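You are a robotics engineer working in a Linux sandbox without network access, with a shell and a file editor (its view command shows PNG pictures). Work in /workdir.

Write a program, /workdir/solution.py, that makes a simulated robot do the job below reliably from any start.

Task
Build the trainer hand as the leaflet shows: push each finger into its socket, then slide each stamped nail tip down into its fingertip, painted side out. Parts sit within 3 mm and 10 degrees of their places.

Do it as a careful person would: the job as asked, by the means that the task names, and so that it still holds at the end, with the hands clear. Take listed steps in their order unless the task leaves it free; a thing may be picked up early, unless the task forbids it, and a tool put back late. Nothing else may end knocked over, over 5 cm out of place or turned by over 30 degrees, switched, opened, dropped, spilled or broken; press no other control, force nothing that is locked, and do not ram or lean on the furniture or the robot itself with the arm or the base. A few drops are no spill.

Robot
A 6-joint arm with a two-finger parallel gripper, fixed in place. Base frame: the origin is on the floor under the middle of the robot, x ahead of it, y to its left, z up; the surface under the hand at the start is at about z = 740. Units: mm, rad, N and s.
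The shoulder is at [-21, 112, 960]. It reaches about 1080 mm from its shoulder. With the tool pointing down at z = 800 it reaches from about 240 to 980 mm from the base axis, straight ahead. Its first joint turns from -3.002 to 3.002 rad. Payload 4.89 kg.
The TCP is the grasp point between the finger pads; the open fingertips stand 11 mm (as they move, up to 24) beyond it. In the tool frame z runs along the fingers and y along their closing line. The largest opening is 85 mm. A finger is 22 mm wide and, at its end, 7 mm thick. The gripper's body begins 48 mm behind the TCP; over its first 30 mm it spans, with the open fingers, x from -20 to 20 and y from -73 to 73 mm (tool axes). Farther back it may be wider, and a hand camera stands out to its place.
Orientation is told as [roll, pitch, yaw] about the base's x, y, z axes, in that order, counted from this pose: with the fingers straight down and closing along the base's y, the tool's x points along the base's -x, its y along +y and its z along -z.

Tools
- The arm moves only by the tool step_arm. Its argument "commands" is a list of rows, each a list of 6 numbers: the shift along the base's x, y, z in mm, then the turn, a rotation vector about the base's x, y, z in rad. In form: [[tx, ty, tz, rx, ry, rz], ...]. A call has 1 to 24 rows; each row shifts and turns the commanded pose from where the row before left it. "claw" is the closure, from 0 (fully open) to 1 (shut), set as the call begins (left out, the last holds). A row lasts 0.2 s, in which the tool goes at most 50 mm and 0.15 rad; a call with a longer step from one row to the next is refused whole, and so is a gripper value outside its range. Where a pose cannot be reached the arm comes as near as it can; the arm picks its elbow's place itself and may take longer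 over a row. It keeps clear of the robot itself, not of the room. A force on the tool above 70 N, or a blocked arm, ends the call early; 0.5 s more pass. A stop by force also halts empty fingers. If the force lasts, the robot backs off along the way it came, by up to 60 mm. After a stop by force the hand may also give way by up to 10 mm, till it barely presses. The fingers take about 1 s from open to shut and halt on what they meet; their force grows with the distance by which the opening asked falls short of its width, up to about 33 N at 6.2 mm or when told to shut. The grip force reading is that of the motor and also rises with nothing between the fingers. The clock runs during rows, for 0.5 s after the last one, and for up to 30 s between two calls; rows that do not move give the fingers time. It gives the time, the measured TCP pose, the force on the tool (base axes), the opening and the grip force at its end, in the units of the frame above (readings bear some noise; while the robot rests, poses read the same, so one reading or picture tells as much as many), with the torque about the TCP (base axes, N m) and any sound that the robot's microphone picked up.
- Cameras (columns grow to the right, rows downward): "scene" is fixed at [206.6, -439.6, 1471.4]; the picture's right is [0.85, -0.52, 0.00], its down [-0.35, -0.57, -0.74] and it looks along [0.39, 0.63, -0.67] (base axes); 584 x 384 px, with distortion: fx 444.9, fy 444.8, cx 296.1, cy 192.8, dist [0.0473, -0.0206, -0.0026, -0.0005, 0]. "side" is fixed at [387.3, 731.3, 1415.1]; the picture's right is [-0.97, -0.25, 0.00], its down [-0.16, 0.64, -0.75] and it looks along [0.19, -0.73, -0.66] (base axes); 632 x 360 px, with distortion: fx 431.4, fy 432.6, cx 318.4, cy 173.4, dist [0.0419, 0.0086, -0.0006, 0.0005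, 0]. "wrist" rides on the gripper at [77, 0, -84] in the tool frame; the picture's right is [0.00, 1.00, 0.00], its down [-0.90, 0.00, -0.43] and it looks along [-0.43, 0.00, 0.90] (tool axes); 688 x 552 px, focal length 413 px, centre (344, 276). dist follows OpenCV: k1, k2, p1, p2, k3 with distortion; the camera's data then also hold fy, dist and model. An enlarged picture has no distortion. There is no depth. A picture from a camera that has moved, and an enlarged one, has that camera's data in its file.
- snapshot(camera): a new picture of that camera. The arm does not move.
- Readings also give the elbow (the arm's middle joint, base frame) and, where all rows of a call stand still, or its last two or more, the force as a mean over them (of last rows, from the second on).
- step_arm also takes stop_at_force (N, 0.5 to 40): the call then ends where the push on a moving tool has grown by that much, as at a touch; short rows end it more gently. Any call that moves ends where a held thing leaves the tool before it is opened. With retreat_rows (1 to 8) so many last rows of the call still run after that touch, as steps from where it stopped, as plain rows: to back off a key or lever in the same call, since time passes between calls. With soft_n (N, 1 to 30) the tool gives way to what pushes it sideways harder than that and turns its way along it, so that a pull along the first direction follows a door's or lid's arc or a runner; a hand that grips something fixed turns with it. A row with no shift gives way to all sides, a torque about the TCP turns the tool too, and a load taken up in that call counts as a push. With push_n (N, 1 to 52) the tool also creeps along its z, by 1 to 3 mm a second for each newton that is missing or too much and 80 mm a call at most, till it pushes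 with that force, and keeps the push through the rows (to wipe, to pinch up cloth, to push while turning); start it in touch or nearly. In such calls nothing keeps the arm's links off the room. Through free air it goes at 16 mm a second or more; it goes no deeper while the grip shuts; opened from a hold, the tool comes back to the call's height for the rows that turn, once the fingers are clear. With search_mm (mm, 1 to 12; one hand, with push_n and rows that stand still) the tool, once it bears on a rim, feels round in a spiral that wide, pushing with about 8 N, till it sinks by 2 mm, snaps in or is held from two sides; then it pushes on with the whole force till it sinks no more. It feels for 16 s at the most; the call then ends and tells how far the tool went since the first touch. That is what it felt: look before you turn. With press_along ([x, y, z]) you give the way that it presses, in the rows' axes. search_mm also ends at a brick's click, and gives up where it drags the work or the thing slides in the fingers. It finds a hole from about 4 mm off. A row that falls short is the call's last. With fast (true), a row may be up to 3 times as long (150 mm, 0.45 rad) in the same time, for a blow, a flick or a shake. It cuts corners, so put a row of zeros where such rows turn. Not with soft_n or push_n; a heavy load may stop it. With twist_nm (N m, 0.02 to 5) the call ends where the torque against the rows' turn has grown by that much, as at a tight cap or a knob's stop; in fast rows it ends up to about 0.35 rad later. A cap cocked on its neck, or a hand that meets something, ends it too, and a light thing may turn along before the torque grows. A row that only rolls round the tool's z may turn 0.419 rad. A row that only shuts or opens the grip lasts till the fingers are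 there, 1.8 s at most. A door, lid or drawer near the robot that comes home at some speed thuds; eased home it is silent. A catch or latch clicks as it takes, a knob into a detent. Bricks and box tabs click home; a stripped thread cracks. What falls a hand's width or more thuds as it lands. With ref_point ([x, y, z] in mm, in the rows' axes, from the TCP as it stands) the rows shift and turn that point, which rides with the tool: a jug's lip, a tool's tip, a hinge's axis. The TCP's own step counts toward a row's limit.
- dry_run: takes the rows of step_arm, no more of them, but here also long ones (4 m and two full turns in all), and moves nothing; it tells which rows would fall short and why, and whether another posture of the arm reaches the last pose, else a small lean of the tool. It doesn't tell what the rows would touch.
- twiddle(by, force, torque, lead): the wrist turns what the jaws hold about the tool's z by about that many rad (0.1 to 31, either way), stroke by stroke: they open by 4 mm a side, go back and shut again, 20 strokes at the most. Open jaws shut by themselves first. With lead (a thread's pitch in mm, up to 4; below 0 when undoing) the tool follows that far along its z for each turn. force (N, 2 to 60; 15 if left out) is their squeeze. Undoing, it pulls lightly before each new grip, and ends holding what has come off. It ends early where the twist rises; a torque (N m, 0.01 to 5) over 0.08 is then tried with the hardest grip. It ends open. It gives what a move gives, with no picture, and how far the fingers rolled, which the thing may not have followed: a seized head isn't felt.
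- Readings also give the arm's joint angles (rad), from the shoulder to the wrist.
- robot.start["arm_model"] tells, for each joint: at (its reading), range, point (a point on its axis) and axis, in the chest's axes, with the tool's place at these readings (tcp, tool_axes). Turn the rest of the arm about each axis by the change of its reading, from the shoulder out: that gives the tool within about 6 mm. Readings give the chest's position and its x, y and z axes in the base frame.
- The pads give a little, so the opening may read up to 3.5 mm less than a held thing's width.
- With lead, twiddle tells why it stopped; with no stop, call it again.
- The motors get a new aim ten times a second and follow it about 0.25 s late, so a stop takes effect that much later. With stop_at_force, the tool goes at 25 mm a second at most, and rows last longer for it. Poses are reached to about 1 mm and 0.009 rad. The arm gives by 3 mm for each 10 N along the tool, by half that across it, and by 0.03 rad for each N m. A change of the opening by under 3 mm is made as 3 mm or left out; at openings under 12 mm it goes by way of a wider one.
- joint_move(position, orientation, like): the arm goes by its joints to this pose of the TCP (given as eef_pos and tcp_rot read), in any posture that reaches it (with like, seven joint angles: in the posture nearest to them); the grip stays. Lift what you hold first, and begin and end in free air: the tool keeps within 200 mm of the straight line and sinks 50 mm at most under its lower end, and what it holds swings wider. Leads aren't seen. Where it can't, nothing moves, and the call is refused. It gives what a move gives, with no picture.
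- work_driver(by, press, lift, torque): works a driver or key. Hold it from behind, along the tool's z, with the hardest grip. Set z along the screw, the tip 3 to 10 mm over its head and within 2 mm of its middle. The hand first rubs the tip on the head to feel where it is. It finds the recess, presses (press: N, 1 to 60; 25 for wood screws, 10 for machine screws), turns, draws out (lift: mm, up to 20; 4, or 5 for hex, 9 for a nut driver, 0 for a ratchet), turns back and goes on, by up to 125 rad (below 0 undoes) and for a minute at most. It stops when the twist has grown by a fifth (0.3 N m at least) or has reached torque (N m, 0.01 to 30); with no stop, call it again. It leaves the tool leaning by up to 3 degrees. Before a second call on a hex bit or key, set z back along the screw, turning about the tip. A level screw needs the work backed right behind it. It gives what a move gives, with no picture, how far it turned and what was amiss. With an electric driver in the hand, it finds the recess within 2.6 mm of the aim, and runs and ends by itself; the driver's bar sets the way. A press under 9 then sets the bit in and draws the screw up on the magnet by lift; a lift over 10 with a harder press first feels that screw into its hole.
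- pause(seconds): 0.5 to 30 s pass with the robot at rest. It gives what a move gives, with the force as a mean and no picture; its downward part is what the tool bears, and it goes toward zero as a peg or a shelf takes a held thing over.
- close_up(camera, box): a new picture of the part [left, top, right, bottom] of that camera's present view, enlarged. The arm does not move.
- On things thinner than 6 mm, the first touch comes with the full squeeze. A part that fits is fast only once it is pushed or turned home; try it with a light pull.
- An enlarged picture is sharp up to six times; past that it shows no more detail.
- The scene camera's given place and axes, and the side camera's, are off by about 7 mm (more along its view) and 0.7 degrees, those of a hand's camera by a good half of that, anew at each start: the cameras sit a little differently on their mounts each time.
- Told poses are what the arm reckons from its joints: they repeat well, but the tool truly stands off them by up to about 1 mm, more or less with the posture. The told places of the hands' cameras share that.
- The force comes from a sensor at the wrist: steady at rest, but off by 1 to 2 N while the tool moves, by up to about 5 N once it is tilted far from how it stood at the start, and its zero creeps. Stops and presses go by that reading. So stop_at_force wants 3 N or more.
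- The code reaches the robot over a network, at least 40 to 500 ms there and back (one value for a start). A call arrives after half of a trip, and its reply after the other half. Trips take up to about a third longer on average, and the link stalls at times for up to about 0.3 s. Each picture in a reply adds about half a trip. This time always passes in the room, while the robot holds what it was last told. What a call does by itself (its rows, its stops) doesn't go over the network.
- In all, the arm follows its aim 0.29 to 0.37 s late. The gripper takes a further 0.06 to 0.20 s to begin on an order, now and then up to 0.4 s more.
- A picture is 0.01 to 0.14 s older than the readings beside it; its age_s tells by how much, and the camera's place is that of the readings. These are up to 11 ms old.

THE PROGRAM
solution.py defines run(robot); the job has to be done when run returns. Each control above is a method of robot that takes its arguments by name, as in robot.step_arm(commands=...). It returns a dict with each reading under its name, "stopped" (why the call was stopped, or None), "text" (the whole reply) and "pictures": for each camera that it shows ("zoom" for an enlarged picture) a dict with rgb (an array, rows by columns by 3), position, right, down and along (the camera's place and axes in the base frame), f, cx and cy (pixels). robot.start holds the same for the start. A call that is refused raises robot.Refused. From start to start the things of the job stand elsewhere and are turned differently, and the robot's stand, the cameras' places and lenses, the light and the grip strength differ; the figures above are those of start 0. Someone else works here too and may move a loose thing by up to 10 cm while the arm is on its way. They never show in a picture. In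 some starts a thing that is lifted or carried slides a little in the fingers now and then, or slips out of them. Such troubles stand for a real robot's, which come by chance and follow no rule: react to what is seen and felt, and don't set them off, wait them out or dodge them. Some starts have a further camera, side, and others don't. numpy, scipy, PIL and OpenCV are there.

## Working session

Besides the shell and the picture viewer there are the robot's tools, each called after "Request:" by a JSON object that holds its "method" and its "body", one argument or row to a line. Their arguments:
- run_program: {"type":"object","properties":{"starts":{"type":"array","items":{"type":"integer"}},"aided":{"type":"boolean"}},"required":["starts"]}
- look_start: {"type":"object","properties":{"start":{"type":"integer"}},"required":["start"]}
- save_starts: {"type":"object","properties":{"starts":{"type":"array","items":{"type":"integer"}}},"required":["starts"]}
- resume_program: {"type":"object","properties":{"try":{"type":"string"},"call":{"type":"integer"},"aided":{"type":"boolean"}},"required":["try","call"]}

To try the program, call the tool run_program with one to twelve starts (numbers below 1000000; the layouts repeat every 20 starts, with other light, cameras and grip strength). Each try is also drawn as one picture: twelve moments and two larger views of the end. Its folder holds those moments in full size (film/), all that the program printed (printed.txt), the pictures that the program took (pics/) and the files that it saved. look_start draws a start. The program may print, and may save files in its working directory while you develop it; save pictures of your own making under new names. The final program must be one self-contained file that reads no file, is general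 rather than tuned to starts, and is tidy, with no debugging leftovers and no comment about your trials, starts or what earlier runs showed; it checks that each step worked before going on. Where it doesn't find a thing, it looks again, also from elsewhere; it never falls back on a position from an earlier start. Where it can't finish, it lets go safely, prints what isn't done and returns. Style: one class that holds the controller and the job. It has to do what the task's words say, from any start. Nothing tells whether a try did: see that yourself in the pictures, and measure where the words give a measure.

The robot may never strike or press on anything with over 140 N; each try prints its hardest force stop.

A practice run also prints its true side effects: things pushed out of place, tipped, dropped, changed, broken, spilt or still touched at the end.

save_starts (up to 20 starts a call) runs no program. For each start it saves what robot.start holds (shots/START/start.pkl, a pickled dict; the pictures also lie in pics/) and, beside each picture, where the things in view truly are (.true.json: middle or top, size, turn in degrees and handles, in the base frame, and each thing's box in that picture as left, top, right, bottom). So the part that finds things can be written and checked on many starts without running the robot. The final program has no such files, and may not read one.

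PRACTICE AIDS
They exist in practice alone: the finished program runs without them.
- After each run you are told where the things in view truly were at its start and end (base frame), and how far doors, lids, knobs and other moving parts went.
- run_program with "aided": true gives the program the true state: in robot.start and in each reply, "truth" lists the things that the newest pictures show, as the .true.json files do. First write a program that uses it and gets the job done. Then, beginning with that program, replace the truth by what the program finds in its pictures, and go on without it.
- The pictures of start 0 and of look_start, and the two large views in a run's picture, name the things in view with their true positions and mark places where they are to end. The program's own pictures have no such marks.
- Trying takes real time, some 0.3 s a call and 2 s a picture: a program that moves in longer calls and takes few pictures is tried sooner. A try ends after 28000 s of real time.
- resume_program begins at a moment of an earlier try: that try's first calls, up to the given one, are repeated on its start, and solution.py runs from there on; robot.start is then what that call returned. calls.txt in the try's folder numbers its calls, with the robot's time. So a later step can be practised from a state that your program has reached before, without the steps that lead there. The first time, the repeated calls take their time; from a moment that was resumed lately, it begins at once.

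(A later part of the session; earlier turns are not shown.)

View /workdir/w/m.png

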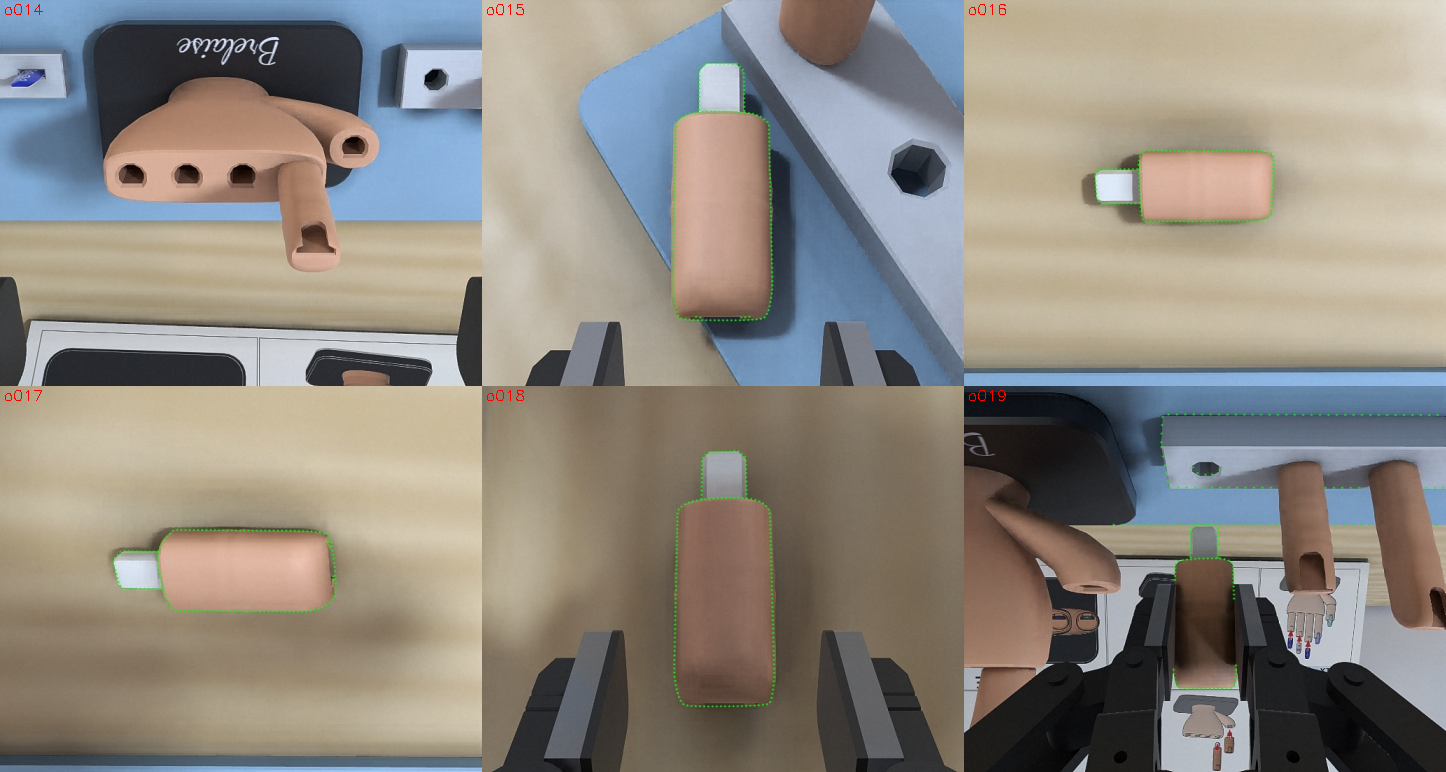

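```bash
cd /workdir && wc -l src/*.py && cat src/a_geo.py
```

```text
  469 src/a_geo.py
  727 src/b_job.py
   57 src/z_dev.py
 1253 total
"""Builds the trainer hand: five fingers into the palm, then five nail tips into the fingers.

Things are located by fitting the edges of simple models to the wrist camera's pictures. The same
models keep the gripper clear of its surroundings. Poses are 4 x 4 matrices, lengths are in mm.
"""
from collections import Counter
from functools import lru_cache
from itertools import product
from types import SimpleNamespace as Record

import cv2
import numpy as np
from numpy.linalg import inv, norm
from scipy.spatial import ConvexHull
from scipy.spatial.transform import Rotation


# ---------------------------------------------------------------- poses

def pose(rotation=np.eye(3), place=(0, 0, 0)):
    matrix = np.eye(4)
    matrix[:3, :3], matrix[:3, 3] = rotation, place
    return matrix


def shift(x=0, y=0, z=0):
    return pose(place=(x, y, z))


def turn(axes, *degrees):
    return pose(Rotation.from_euler(axes, np.squeeze(degrees), degrees=True).as_matrix())


def twist(six):
    """A shift (mm) and a rotation vector (rad) as a pose."""
    return pose(cv2.Rodrigues(np.array(six[3:], float))[0], six[:3])


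def untwist(matrix):
    return np.r_[matrix[:3, 3], Rotation.from_matrix(matrix[:3, :3]).as_rotvec()]


def apply(matrix, points):
    return np.asarray(points, float) @ matrix[:3, :3].T + matrix[:3, 3]


def heading(vector):
    return np.degrees(np.arctan2(vector[1], vector[0]))


def wrap(degrees):
    return (degrees + 180) % 360 - 180


# ---------------------------------------------------------------- models

# What marks an edge: the change of (L, a, b) towards its inside, and the worth of any other change.
ANY, DARK, SKIN, BLUE = (0, 0, 0, .7), (-1, 0, 0, .1), (0, 2.5, 0, .5), (0, 0, -1, .2)
UP = (0, 0, 1)


def solid(points, cue=None):
    """A convex body. With a cue, its outline is looked for in pictures."""
    points = np.asarray(points, float)
    hull = ConvexHull(points)
    ends = points[hull.simplices[:, [0, 1, 1, 2, 2, 0]].reshape(-1, 2)]
    dots = (ends[:, :1] + np.linspace(0, 1, 25)[:, None] * (ends[:, 1:] - ends[:, :1])).reshape(-1, 3)
    dots = dots[np.unique(np.round(dots / 2.5), axis=0, return_index=True)[1]]
    centre = (points.min(0) + points.max(0)) / 2
    return Record(corners=points[hull.vertices], planes=np.unique(hull.equations.round(4), axis=0),
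                  dots=np.vstack([dots, points]), centre=centre,
                  radius=norm(points - centre, axis=1).max(), cue=cue)


def box(xs, ys, zs, cue=None):
    return solid([(x, y, z) for x in xs for y in ys for z in zs], cue)


def level(outline, z, x=0, y=0):
    return np.c_[np.asarray(outline, float) + (x, y), np.full(len(outline), z)]


def oval(half_x, half_y, power=3, count=24):
    angles = np.arange(count) * 2 * np.pi / count
    unit = np.c_[np.cos(angles), np.sin(angles)]
    return np.sign(unit) * np.abs(unit) ** (2 / power) * (half_x, half_y)


def rounded(half_x, half_y, radius):
    """A rectangle with round corners, anticlockwise."""
    return np.array([((half_x - radius) * sx + radius * np.cos(a), (half_y - radius) * sy + radius * np.sin(a))
                     for k, (sx, sy) in enumerate([(1, 1), (-1, 1), (-1, -1), (1, -1)])
                     for a in np.linspace(k, k + 1, 5 if radius else 1) * np.pi / 2])


def block(half_x, half_y, radius, foot, height, cue):
    """An upright block with round corners and a slightly bevelled top."""
    x, y, z = foot
    return solid(np.vstack([level(rounded(half_x - inset, half_y - inset, radius), z + rise, x, y)
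                            for rise, inset in [(0, 0), (height - .8, 0), (height, .8)]]), cue)


def polygon(radius, sides):
    angles = (np.arange(sides) + .5) * 2 * np.pi / sides
    return radius / np.cos(np.pi / sides) * np.c_[np.cos(angles), np.sin(angles)]


def keyed(radius, flat):
    """The D section of pegs and sockets, flat towards +x."""
    ring = polygon(radius, 12)[1:-1]
    ring[0] += (ring[1] - ring[0]) * (flat - ring[0, 0]) / (ring[1, 0] - ring[0, 0])
    ring[-1] = ring[0] * (1, -1)
    return ring


def creases(points, facing=UP, cue=ANY, closed=True, sunk=False):
    """Edges through the points, seen from the side they face, with their inside on the left.

    Sunk edges lie at the foot of a bevel, and so face their inside as well.
    """
    starts = np.asarray(points, float)
    starts, ends = (starts, np.roll(starts, -1, 0)) if closed else (starts[:-1], starts[1:])
    facings = np.tile(facing, (len(starts), 1))
    if sunk:
        facings = .7 * (facings + np.cross(facing, ends - starts) / norm(ends - starts, axis=1)[:, None])
    return list(np.c_[starts, ends, facings, np.tile(cue, (len(starts), 1))])


def model(solids, lines=(), **facts):
    return Record(solids=solids, lines=np.reshape(lines, (-1, 13)), **facts)


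PEG, NAIL_LENGTH, NAIL_THICKNESS, SLOT_DEPTH = 16, 34, 3.1, 15


def finger_model(name, length, half_x, half_y, wall):
    """The origin is the foot of the peg, z runs to the tip, and the slot opens towards -x."""
    top = PEG + length
    rings = [(PEG, .7, .7, .7), (PEG + .8, 0, 0, 0), (top - 7, .1, .1, 0), (top - 5, .65, .35, .05),
             (top - 3.5, 1.3, .5, .25), (top - 2, 2.5, .75, .5), (top - 1, 3.65, 1.05, .7), (top, 6.9, 1.65, 1.2)]
    body = [level(oval(half_x - (back + front) / 2, .985 * half_y - side), z, x=(front - back) / 2)
            for z, back, front, side in rings]
    peg = [level(keyed(4.5, 2.6), 0), level(keyed(5.5, 3.5), 1.2), level(keyed(5.5, 3.5), PEG)]
    mouth = [(wall - 2.8, -4.65), (wall - 1.8, -6.85), (wall, -6.85), (wall, 6.85), (wall - 1.8, 6.85),
             (wall - 2.8, 4.65)]
    bevel = [(wall - 2, -7.45), (wall + .6, -7.45), (wall + .6, 7.45), (wall - 2, 7.45)]
    window = [(.8, 4.65, 1.5), (.3, 4.65, 12), (.1, 3.4, 14.5), (0, 1.5, 15.5)]
    window = [(x - half_x, side * y, top - depth)
              for side in (-1, 1) for x, y, depth in window[::-side]]
    lines = (creases(level(mouth, top - .6), cue=DARK, closed=False, sunk=True) + creases(level(bevel, top), closed=False)
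             + creases(window[::-1], facing=(-1, 0, 0), cue=DARK, closed=False))
    return model([solid(np.vstack(body), SKIN), solid(np.vstack(peg), ANY)], lines, name=name, nail=False,
                 top=top, half=(half_x, half_y), wall=wall, depth=PEG, held_length=20)


def nail_model(name):
    """The origin is the middle of the foot, z runs to the free edge, and the paint faces -x."""
    rings = [(0, 4.2, 2), (1.5, 5.5, 2.6), (4.5, 6.5, 3.1), (21, 6.5, 3.1), (30, 5.5, 3), (33, 4.7, 2.6),
             (NAIL_LENGTH, 3.9, 2.1)]
    points = [(NAIL_THICKNESS / 2 - rise * crown, across * half, z) for z, half, crown in rings
              for across, rise in [(-1, 0), (-1, .42), (-.5, .83), (0, 1), (.5, .83), (1, .42), (1, 0)]]
    return model([solid(points, ANY)], name=name, nail=True, top=NAIL_LENGTH, half=(NAIL_THICKNESS / 2, 6.5),
                 depth=SLOT_DEPTH, held_length=12)


LONG = finger_model('long finger', 84, 8.5, 10, -3.5)
MEDIUM = finger_model('medium finger', 70, 8.5, 10, -3.5)
LITTLE = finger_model('little finger', 56, 8, 9.5, -3.5)
THUMB = finger_model('thumb', 46, 10, 11.5, -5)
FINGERS = [LONG, MEDIUM, LITTLE, THUMB]
NAILS = [nail_model(f'{paint} nail tip') for paint in ('blue swirl', 'white snowflake', 'teal penguin')]
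SWIRL, SNOWFLAKE, PENGUIN = NAILS

# The leaflet, in the order of its steps: place, finger, nail tip, and the socket's mouth on the palm.
LEAFLET = [('index', MEDIUM, SWIRL, (0, 38.34, 100)), ('thumb', THUMB, PENGUIN, (0, 68.9, 66)),
           ('middle', LONG, SWIRL, (0, 12.78, 100)), ('ring', MEDIUM, SNOWFLAKE, (0, -12.78, 100)),
           ('little', LITTLE, SWIRL, (0, -38.34, 100))]
JOB = [(row[0], row[column]) for column in (1, 2) for row in LEAFLET]


def palm_model():
    """The origin lies under the middle of the four finger sockets; the thumb is towards +y."""
    body = [level(oval(x, y, 3.5), z) for x, y, z in [(16, 27, 12), (16, 46, 62), (15.5, 51.5, 85), (13, 50.5, 100)]]
    ball = [level(oval(10, 10, 2), 28, y=28), level(oval(13, 13, 2), 54, y=67), level(oval(12, 12.5, 2), 66, y=68.9)]
    lines = []
    for *_, (x, y, z) in LEAFLET:
        lines += creases(level(keyed(7.28, 5.27), z, x, y)) + creases(level(keyed(5.72, 3.7), z - 1.45, x, y), cue=DARK, sunk=True)
    return model([block(50, 75, 18, (0, 5, 0), 12, DARK), solid(np.vstack(body)), solid(np.vstack(ball))], lines)


BOARD_HALF, BOARD_THICKNESS = (80, 310), 8
HOLES = [(-20, y, 16) for y in (116, 158, 200, 242, 284)]
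SLOTS = [(-21.8, y, 11) for y in (-111, -153, -195, -237, -279)]


def board_model():
    """The origin is the middle of the plate's top; the finger rack is towards +y."""
    solids = [block(*BOARD_HALF, 8, (0, 0, -BOARD_THICKNESS), BOARD_THICKNESS, BLUE),
              block(17, 102.5, 0, (-20, 200, 0), 16, ANY), block(13, 102, 0, (-20, -195, 0), 11, ANY)]
    lines = []
    for x, y, z in HOLES:
        lines += creases(level(polygon(6, 8), z - 1, x, y), cue=DARK, sunk=True)
    for x, y, z in SLOTS:
        lines += creases(level(rounded(3, 7.9, 0), z, x, y), cue=DARK)
    return model(solids, lines)


PALM, BOARD = palm_model(), board_model()

HOME = pose(np.diag([-1., 1, -1]))                       # the tool pointing down
MOUNT = shift(76.9, 0, -84.6) @ turn('ZX', 90, -25.5)    # the wrist camera on the tool, as drawn


def fingertip(opening):
    """How far the pads' ends stand beyond the TCP."""
    return np.sqrt(63 ** 2 - (opening / 2 - 5.7) ** 2) - 39.6


def jaw_model():
    """One jaw. The origin is the middle of the pad's end on its gripping face, y points outwards."""
    face = [(-11, -37.5), (11, -37.5)] + [(x, z - 11) for x, z in rounded(11, 11, 3)[:10]]
    pad = solid([(x, y, z) for x, z in face for y in (0, 6.5)], ANY)
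    lines = [line for side in (-1, 1) for line in
             creases([(11 * side, 1.55, -3), (11 * side, 1.55, -37.5), (11 * side, 6.5, -37.5)], (side, 0, 0), closed=False)]
    return model([pad, box((-7, 7), (6.5, 12.5), (-39, -6.5)), box((-13.5, 13.5), (1, 31), (-55, -39))], lines)


JAW = jaw_model()
LINKS = model([box((-19.5, 19.5), (-42, 42), (-100, -49)), box((-54, -31), (-20, 20), (-120, -82)),
               solid(np.vstack([level(polygon(38, 12), z) for z in (-190, -100)])),
               solid(np.vstack([level(polygon(55, 12), z) for z in (-300, -190)]))])
CAMERA = model([box((62, 97), (-14, 14), (-115, -82))])


def jaw_poses(opening):
    return [turn('z', side) @ shift(0, opening / 2 + .1, fingertip(opening)) for side in (0, 180)]


@lru_cache
def gripper(opening):
    """The gripper as (model, pose in the tool frame) pairs, without the camera."""
    def bar(half_x, ends):
        return solid([(x, y + dy, z + dz) for x in (-half_x, half_x) for y, z in ends for dy, dz in polygon(6, 8)])

    half, tip = opening / 2, fingertip(opening)
    bars = model([bar(13.5, [(half + 24.5, tip - 50), (55 + .1 * opening, -63 - .3 * opening)]),
                  bar(19.5, [(half + 7.5, tip - 44.5), (13.2, -77.5)])])
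    return ([(JAW, jaw) for jaw in jaw_poses(opening)]
            + [(bars, np.eye(4)), (bars, turn('z', 180)), (LINKS, np.eye(4))])


def carried(matrix, things):
    return [(shape, matrix @ place) for shape, place in things]


def clearance(movers, things, enough=25):
    """The least gap between two lists of (model, pose) pairs, up to `enough`."""
    def reach_in(a, b, b_from_a):
        return (apply(b_from_a, a.dots) @ b.planes[:, :3].T + b.planes[:, 3]).max(1).min()

    least = enough
    for shape, place in movers:
        for other, other_place in things:
            relative = inv(other_place) @ place
            for a in shape.solids:
                centre = apply(relative, a.centre)
                for b in other.solids:
                    if (b.planes[:, :3] @ centre + b.planes[:, 3]).max() - a.radius < least:
                        least = min(least, reach_in(a, b, relative), reach_in(b, a, inv(relative)))
    return least


# ---------------------------------------------------------------- pictures

def project(view, points):
    """Pixels of points given in the camera's frame."""
    return points[..., :2] / np.maximum(points[..., 2:], 1) * view.focal + view.centre


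def on_plane(view, pixels, height):
    """Where the rays through these pixels meet a level plane."""
    pixels = np.reshape(pixels, (-1, 2))
    rays = np.c_[(pixels - view.centre) / view.focal, np.ones(len(pixels))] @ view.pose[:3, :3].T
    eye = view.pose[:3, 3]
    return eye + rays * (height - eye[2]) / np.minimum(rays[:, 2:], -.05)


def covered(view, things, grow=0):
    """The mask of the pixels that these things take up."""
    mask = np.zeros(view.lab.shape[:2], np.uint8)
    for shape, place in carried(inv(view.pose), things):
        for body in shape.solids:
            points = apply(place, body.corners)
            points = points[points[:, 2] > 20]
            if len(points) > 2:
                hull = cv2.convexHull(project(view, points).round().astype(np.int32))
                cv2.fillConvexPoly(mask, hull, 1)
                cv2.polylines(mask, [hull], True, 1, 1 + int(min(200, 2 * grow * view.focal / points[:, 2].mean())))
    return mask > 0


def hidden(points, body, place, grow):
    """Which points (camera frame) lie behind the body, when that is grown by so much."""
    centre, ranges = apply(place, body.centre), norm(points, axis=1)
    near = norm(np.cross(points, centre), axis=1) < (body.radius + grow) * ranges
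    result = np.zeros(len(points), bool)
    if near.any():
        normals = body.planes[:, :3] @ place[:3, :3].T
        slope = points[near] @ normals.T
        crossing = (normals @ place[:3, 3] - body.planes[:, 3] + grow) / np.where(slope == 0, 1e-9, slope)
        enter, leave = np.where(slope < 0, crossing, 0).max(1), np.where(slope >= 0, crossing, 2).min(1)
        result[near] = enter < np.minimum(leave, 1 - 2.5 / ranges[near])
    return result


def edge_points(view, shape, place, blockers):
    """Points on the model's visible edges (model frame), their inward normals in the picture, their
    cues, and how many pixels apart they are."""
    eye = inv(place)[:3, 3]
    sight = eye - shape.lines[:, :3]
    lines = [shape.lines[(sight * shape.lines[:, 6:9]).sum(1) > .3 * norm(sight, axis=1)]]
    for body in shape.solids:
        corners = apply(place, body.corners)
        if body.cue and corners[:, 2].min() > 20:
            rim = cv2.convexHull(project(view, corners).astype(np.float32), clockwise=True, returnPoints=False)
            lines.append(np.array(creases(body.corners[rim[:, 0]], cue=body.cue)))
    lines = np.vstack(lines)
    span = project(view, apply(place, lines[:, 3:6])) - project(view, apply(place, lines[:, :3]))
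    lengths = norm(span, axis=1) + 1e-9
    ends = np.cumsum(np.minimum(lengths, 6000))
    steps = np.arange(1, ends.max(initial=0), 3)
    line = np.searchsorted(ends, steps)
    share = (ends[line] - steps) / np.diff(ends, prepend=0)[line]
    points = lines[line, 3:6] + share[:, None] * (lines[line, :3] - lines[line, 3:6])
    seen = apply(place, points)
    pixels = project(view, seen)
    keep = ((pixels > 3) & (pixels < np.array(view.lab.shape[1::-1]) - 4)).all(1) & (seen[:, 2] > 20)
    every = 1 + keep.sum() // 400
    keep &= np.arange(len(keep)) % every == 0
    for (other, other_place), grow in [((shape, place), -.2)] + [(thing, .6) for thing in blockers]:
        for body in other.solids:
            keep[keep] = ~hidden(seen[keep], body, other_place, grow)
    normals = span[line][:, ::-1] * (1, -1) / lengths[line, None]
    return points[keep], normals[keep], lines[line[keep], 9:], 3 * every


STEPS = np.arange(-16, 17)


def edge_evidence(view, pixels, normals, cues, stride):
    """Across each edge point, at STEPS times the stride: how clear an edge there is, and just where."""
    across = STEPS * stride[:, None]
    gap = np.maximum(1.2, .75 * stride)[:, None]
    change = 0
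    for sign in (-1, 1):
        for aside in (-1.5, 0, 1.5):
            at = pixels[:, None] + (across + sign * gap)[..., None] * normals[:, None]
            at = (at + aside * normals[:, None, ::-1] * (1, -1)).astype(np.float32)
            change = change + sign / 3 * cv2.remap(view.lab, at, None, cv2.INTER_LINEAR, None, cv2.BORDER_REPLICATE)
    strength = np.maximum((change * cues[:, None, :3]).sum(2), cues[:, 3:] * norm(change, axis=2))
    before, after = np.roll(strength, 1, 1), np.roll(strength, -1, 1)
    peak = (strength >= before) & (strength > after) & (abs(STEPS) < STEPS[-1])
    fine = np.where(peak, .5 * (before - after) / np.minimum(before - 2 * strength + after, -1e-6), 0)
    strength = np.maximum(strength - view.grain, 0)
    return peak * strength / (strength + 3), across + fine * stride[:, None]


def fit_edges(items, placing, spread, reaches):
    """Fits parameters, a priori zero give or take `spread`, to the edges in pictures.

    items: (view, model, blockers in the camera's frame); placing(parameters) gives each model's pose in
    its camera's frame. Edges are sought within each of `reaches` (mm) in turn, the first time by a vote.
    The result holds the parameters, how well the edges match (0 to 1), and their support: the length
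    of those that were found less that of the others, which ranks rival models.
    """
    spread = np.asarray(spread, float)
    count = len(spread)
    state, match, support = np.zeros(count), 0, -np.inf
    for stage, reach in enumerate(reaches):
        places = placing(state * spread)
        nudged = [placing((state + .01 * unit) * spread) for unit in np.eye(count)]
        columns = []
        for k, (view, shape, blockers) in enumerate(items):
            points, normals, cues, spacing = edge_points(view, shape, places[k], blockers)
            if len(points):
                seen = apply(places[k], points)
                pixels, scale = project(view, seen), view.focal / seen[:, 2]
                slopes = [((project(view, apply(other[k], points)) - pixels) * normals).sum(1) / .01
                          for other in nudged]
                stride = np.maximum(reach * scale / STEPS[-1], .4)
                columns.append((np.transpose(slopes), scale, spacing / scale, stride,
                                *edge_evidence(view, pixels, normals, cues, stride)))
        if not columns:
            return Record(values=state * spread, match=0, support=-np.inf)
        slopes, scale, length, stride, evidence, where = (np.concatenate(column) for column in zip(*columns))
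        rows, step = np.arange(len(slopes)), np.zeros(count)
        if stage == 0:
            tries = np.random.default_rng(0).normal(size=(1500, count)) * np.linspace(0, 1.3, 1500)[:, None] ** .4
            table = cv2.GaussianBlur(evidence, (9, 1), 2, borderType=cv2.BORDER_CONSTANT)
            cells = np.clip(tries @ slopes.T / stride + STEPS[-1] + .5, 0, len(STEPS) - 1).astype(int)
            step = tries[(table[rows, cells].mean(1) * (1 - .01 * (tries ** 2).mean(1))).argmax()]
        for narrow in (.26, .2, .2, .16, .14, .12):
            width = narrow * np.maximum(reach * scale, 5)
            pull = evidence * np.exp(-.5 * ((where - (slopes @ step)[:, None]) / width[:, None]) ** 2)
            best = pull.argmax(1)
            weights = .3 * (pull[rows, best] / width) ** 2
            step = np.linalg.solve(slopes.T @ (slopes * weights[:, None]) + np.eye(count),
                                   slopes.T @ (weights * where[rows, best]) - state)
        state = state + step
        miss = (where - (slopes @ step)[:, None]) / np.maximum(1.2, .3 * scale)[:, None]
        matches = (evidence * np.exp(-.5 * miss ** 2)).max(1)
        match, support = matches.sum() / max(len(matches), 25), (matches - .45) @ length
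    return Record(values=state * spread, match=match, support=support)


def fit_pose(views, shape, guess, spread, reaches, others=(), pivot=(0, 0, 0), riders=()):
    """Fits a model, with any that ride on it, near a guess. `spread` is in its frame, about the pivot."""
    spread = np.asarray(spread, float)
    free = spread > 0
    before, after = guess @ shift(*pivot), inv(shift(*pivot))
    group = [(shape, np.eye(4)), *riders]

    def placed(values):
        six = np.zeros(6)
        six[free] = values
        return before @ twist(six) @ after

    items, eyes, mounts = [], [], []
    for view, (k, (member, mount)) in product(views, enumerate(group)):
        eye = inv(view.pose)
        items.append((view, member, carried(eye, [*others, *view.hand, *carried(guess, group[:k] + group[k + 1:])])))
        eyes.append(eye)
        mounts.append(mount)
    eyes, mounts = np.array(eyes), np.array(mounts)
    result = fit_edges(items, lambda values: eyes @ placed(values) @ mounts, spread[free], reaches)
    result.shape, result.pose = shape, placed(result.values)
    return result


def make_view(picture, correction, opening, tint=(0, 0)):
    """A wrist picture in Lab colours, with the camera's true pose and the gripper's parts.

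    Its redness and yellowness count from `tint` and do not depend on how brightly a thing is lit.
    """
    axes = Rotation.from_matrix(np.c_[picture['right'], picture['down'], picture['along']])
    told = pose(axes.as_matrix(), picture['position'])
    lab = cv2.cvtColor(np.asarray(picture['rgb'], np.float32) / 255, cv2.COLOR_RGB2Lab)
    lab = cv2.GaussianBlur(lab, (0, 0), .8)
    tool = told @ inv(MOUNT)
    return Record(lab=lab, light=lab[..., 0], red=lab[..., 1] / (lab[..., 0] + 16) - tint[0],
                  yellow=lab[..., 2] / (lab[..., 0] + 16) - tint[1],
                  grain=np.median(norm(lab[:, 2:] - lab[:, :-2], axis=2)),
                  told=told, pose=told @ correction, tool=tool, opening=opening,
                  focal=picture['f'], centre=np.array([picture['cx'], picture['cy']]) - .5,
                  hand=carried(tool, gripper(round(opening))))


def blobs(mask, clean=3):
    """The pixels (column, row) of each patch in the mask, the largest first."""
    mask = cv2.morphologyEx(mask.astype(np.uint8), cv2.MORPH_OPEN, np.ones((clean, clean)))
    count, labels, stats, _ = cv2.connectedComponentsWithStats(mask)
    return [np.argwhere(labels == k)[:, ::-1] for k in 1 + np.argsort(-stats[1:, cv2.CC_STAT_AREA])[:8]]


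def rectangle(points):
    """The least rectangle round level points: its pose, with y along the longer side, and its two sides."""
    (x, y), sides, angle = cv2.minAreaRect(points[:, :2].astype(np.float32))
    angle += 90 * (sides[0] > sides[1])
    return shift(x, y, points[:, 2].mean()) @ turn('z', (angle + 90) % 180 - 90), min(sides), max(sides)
```

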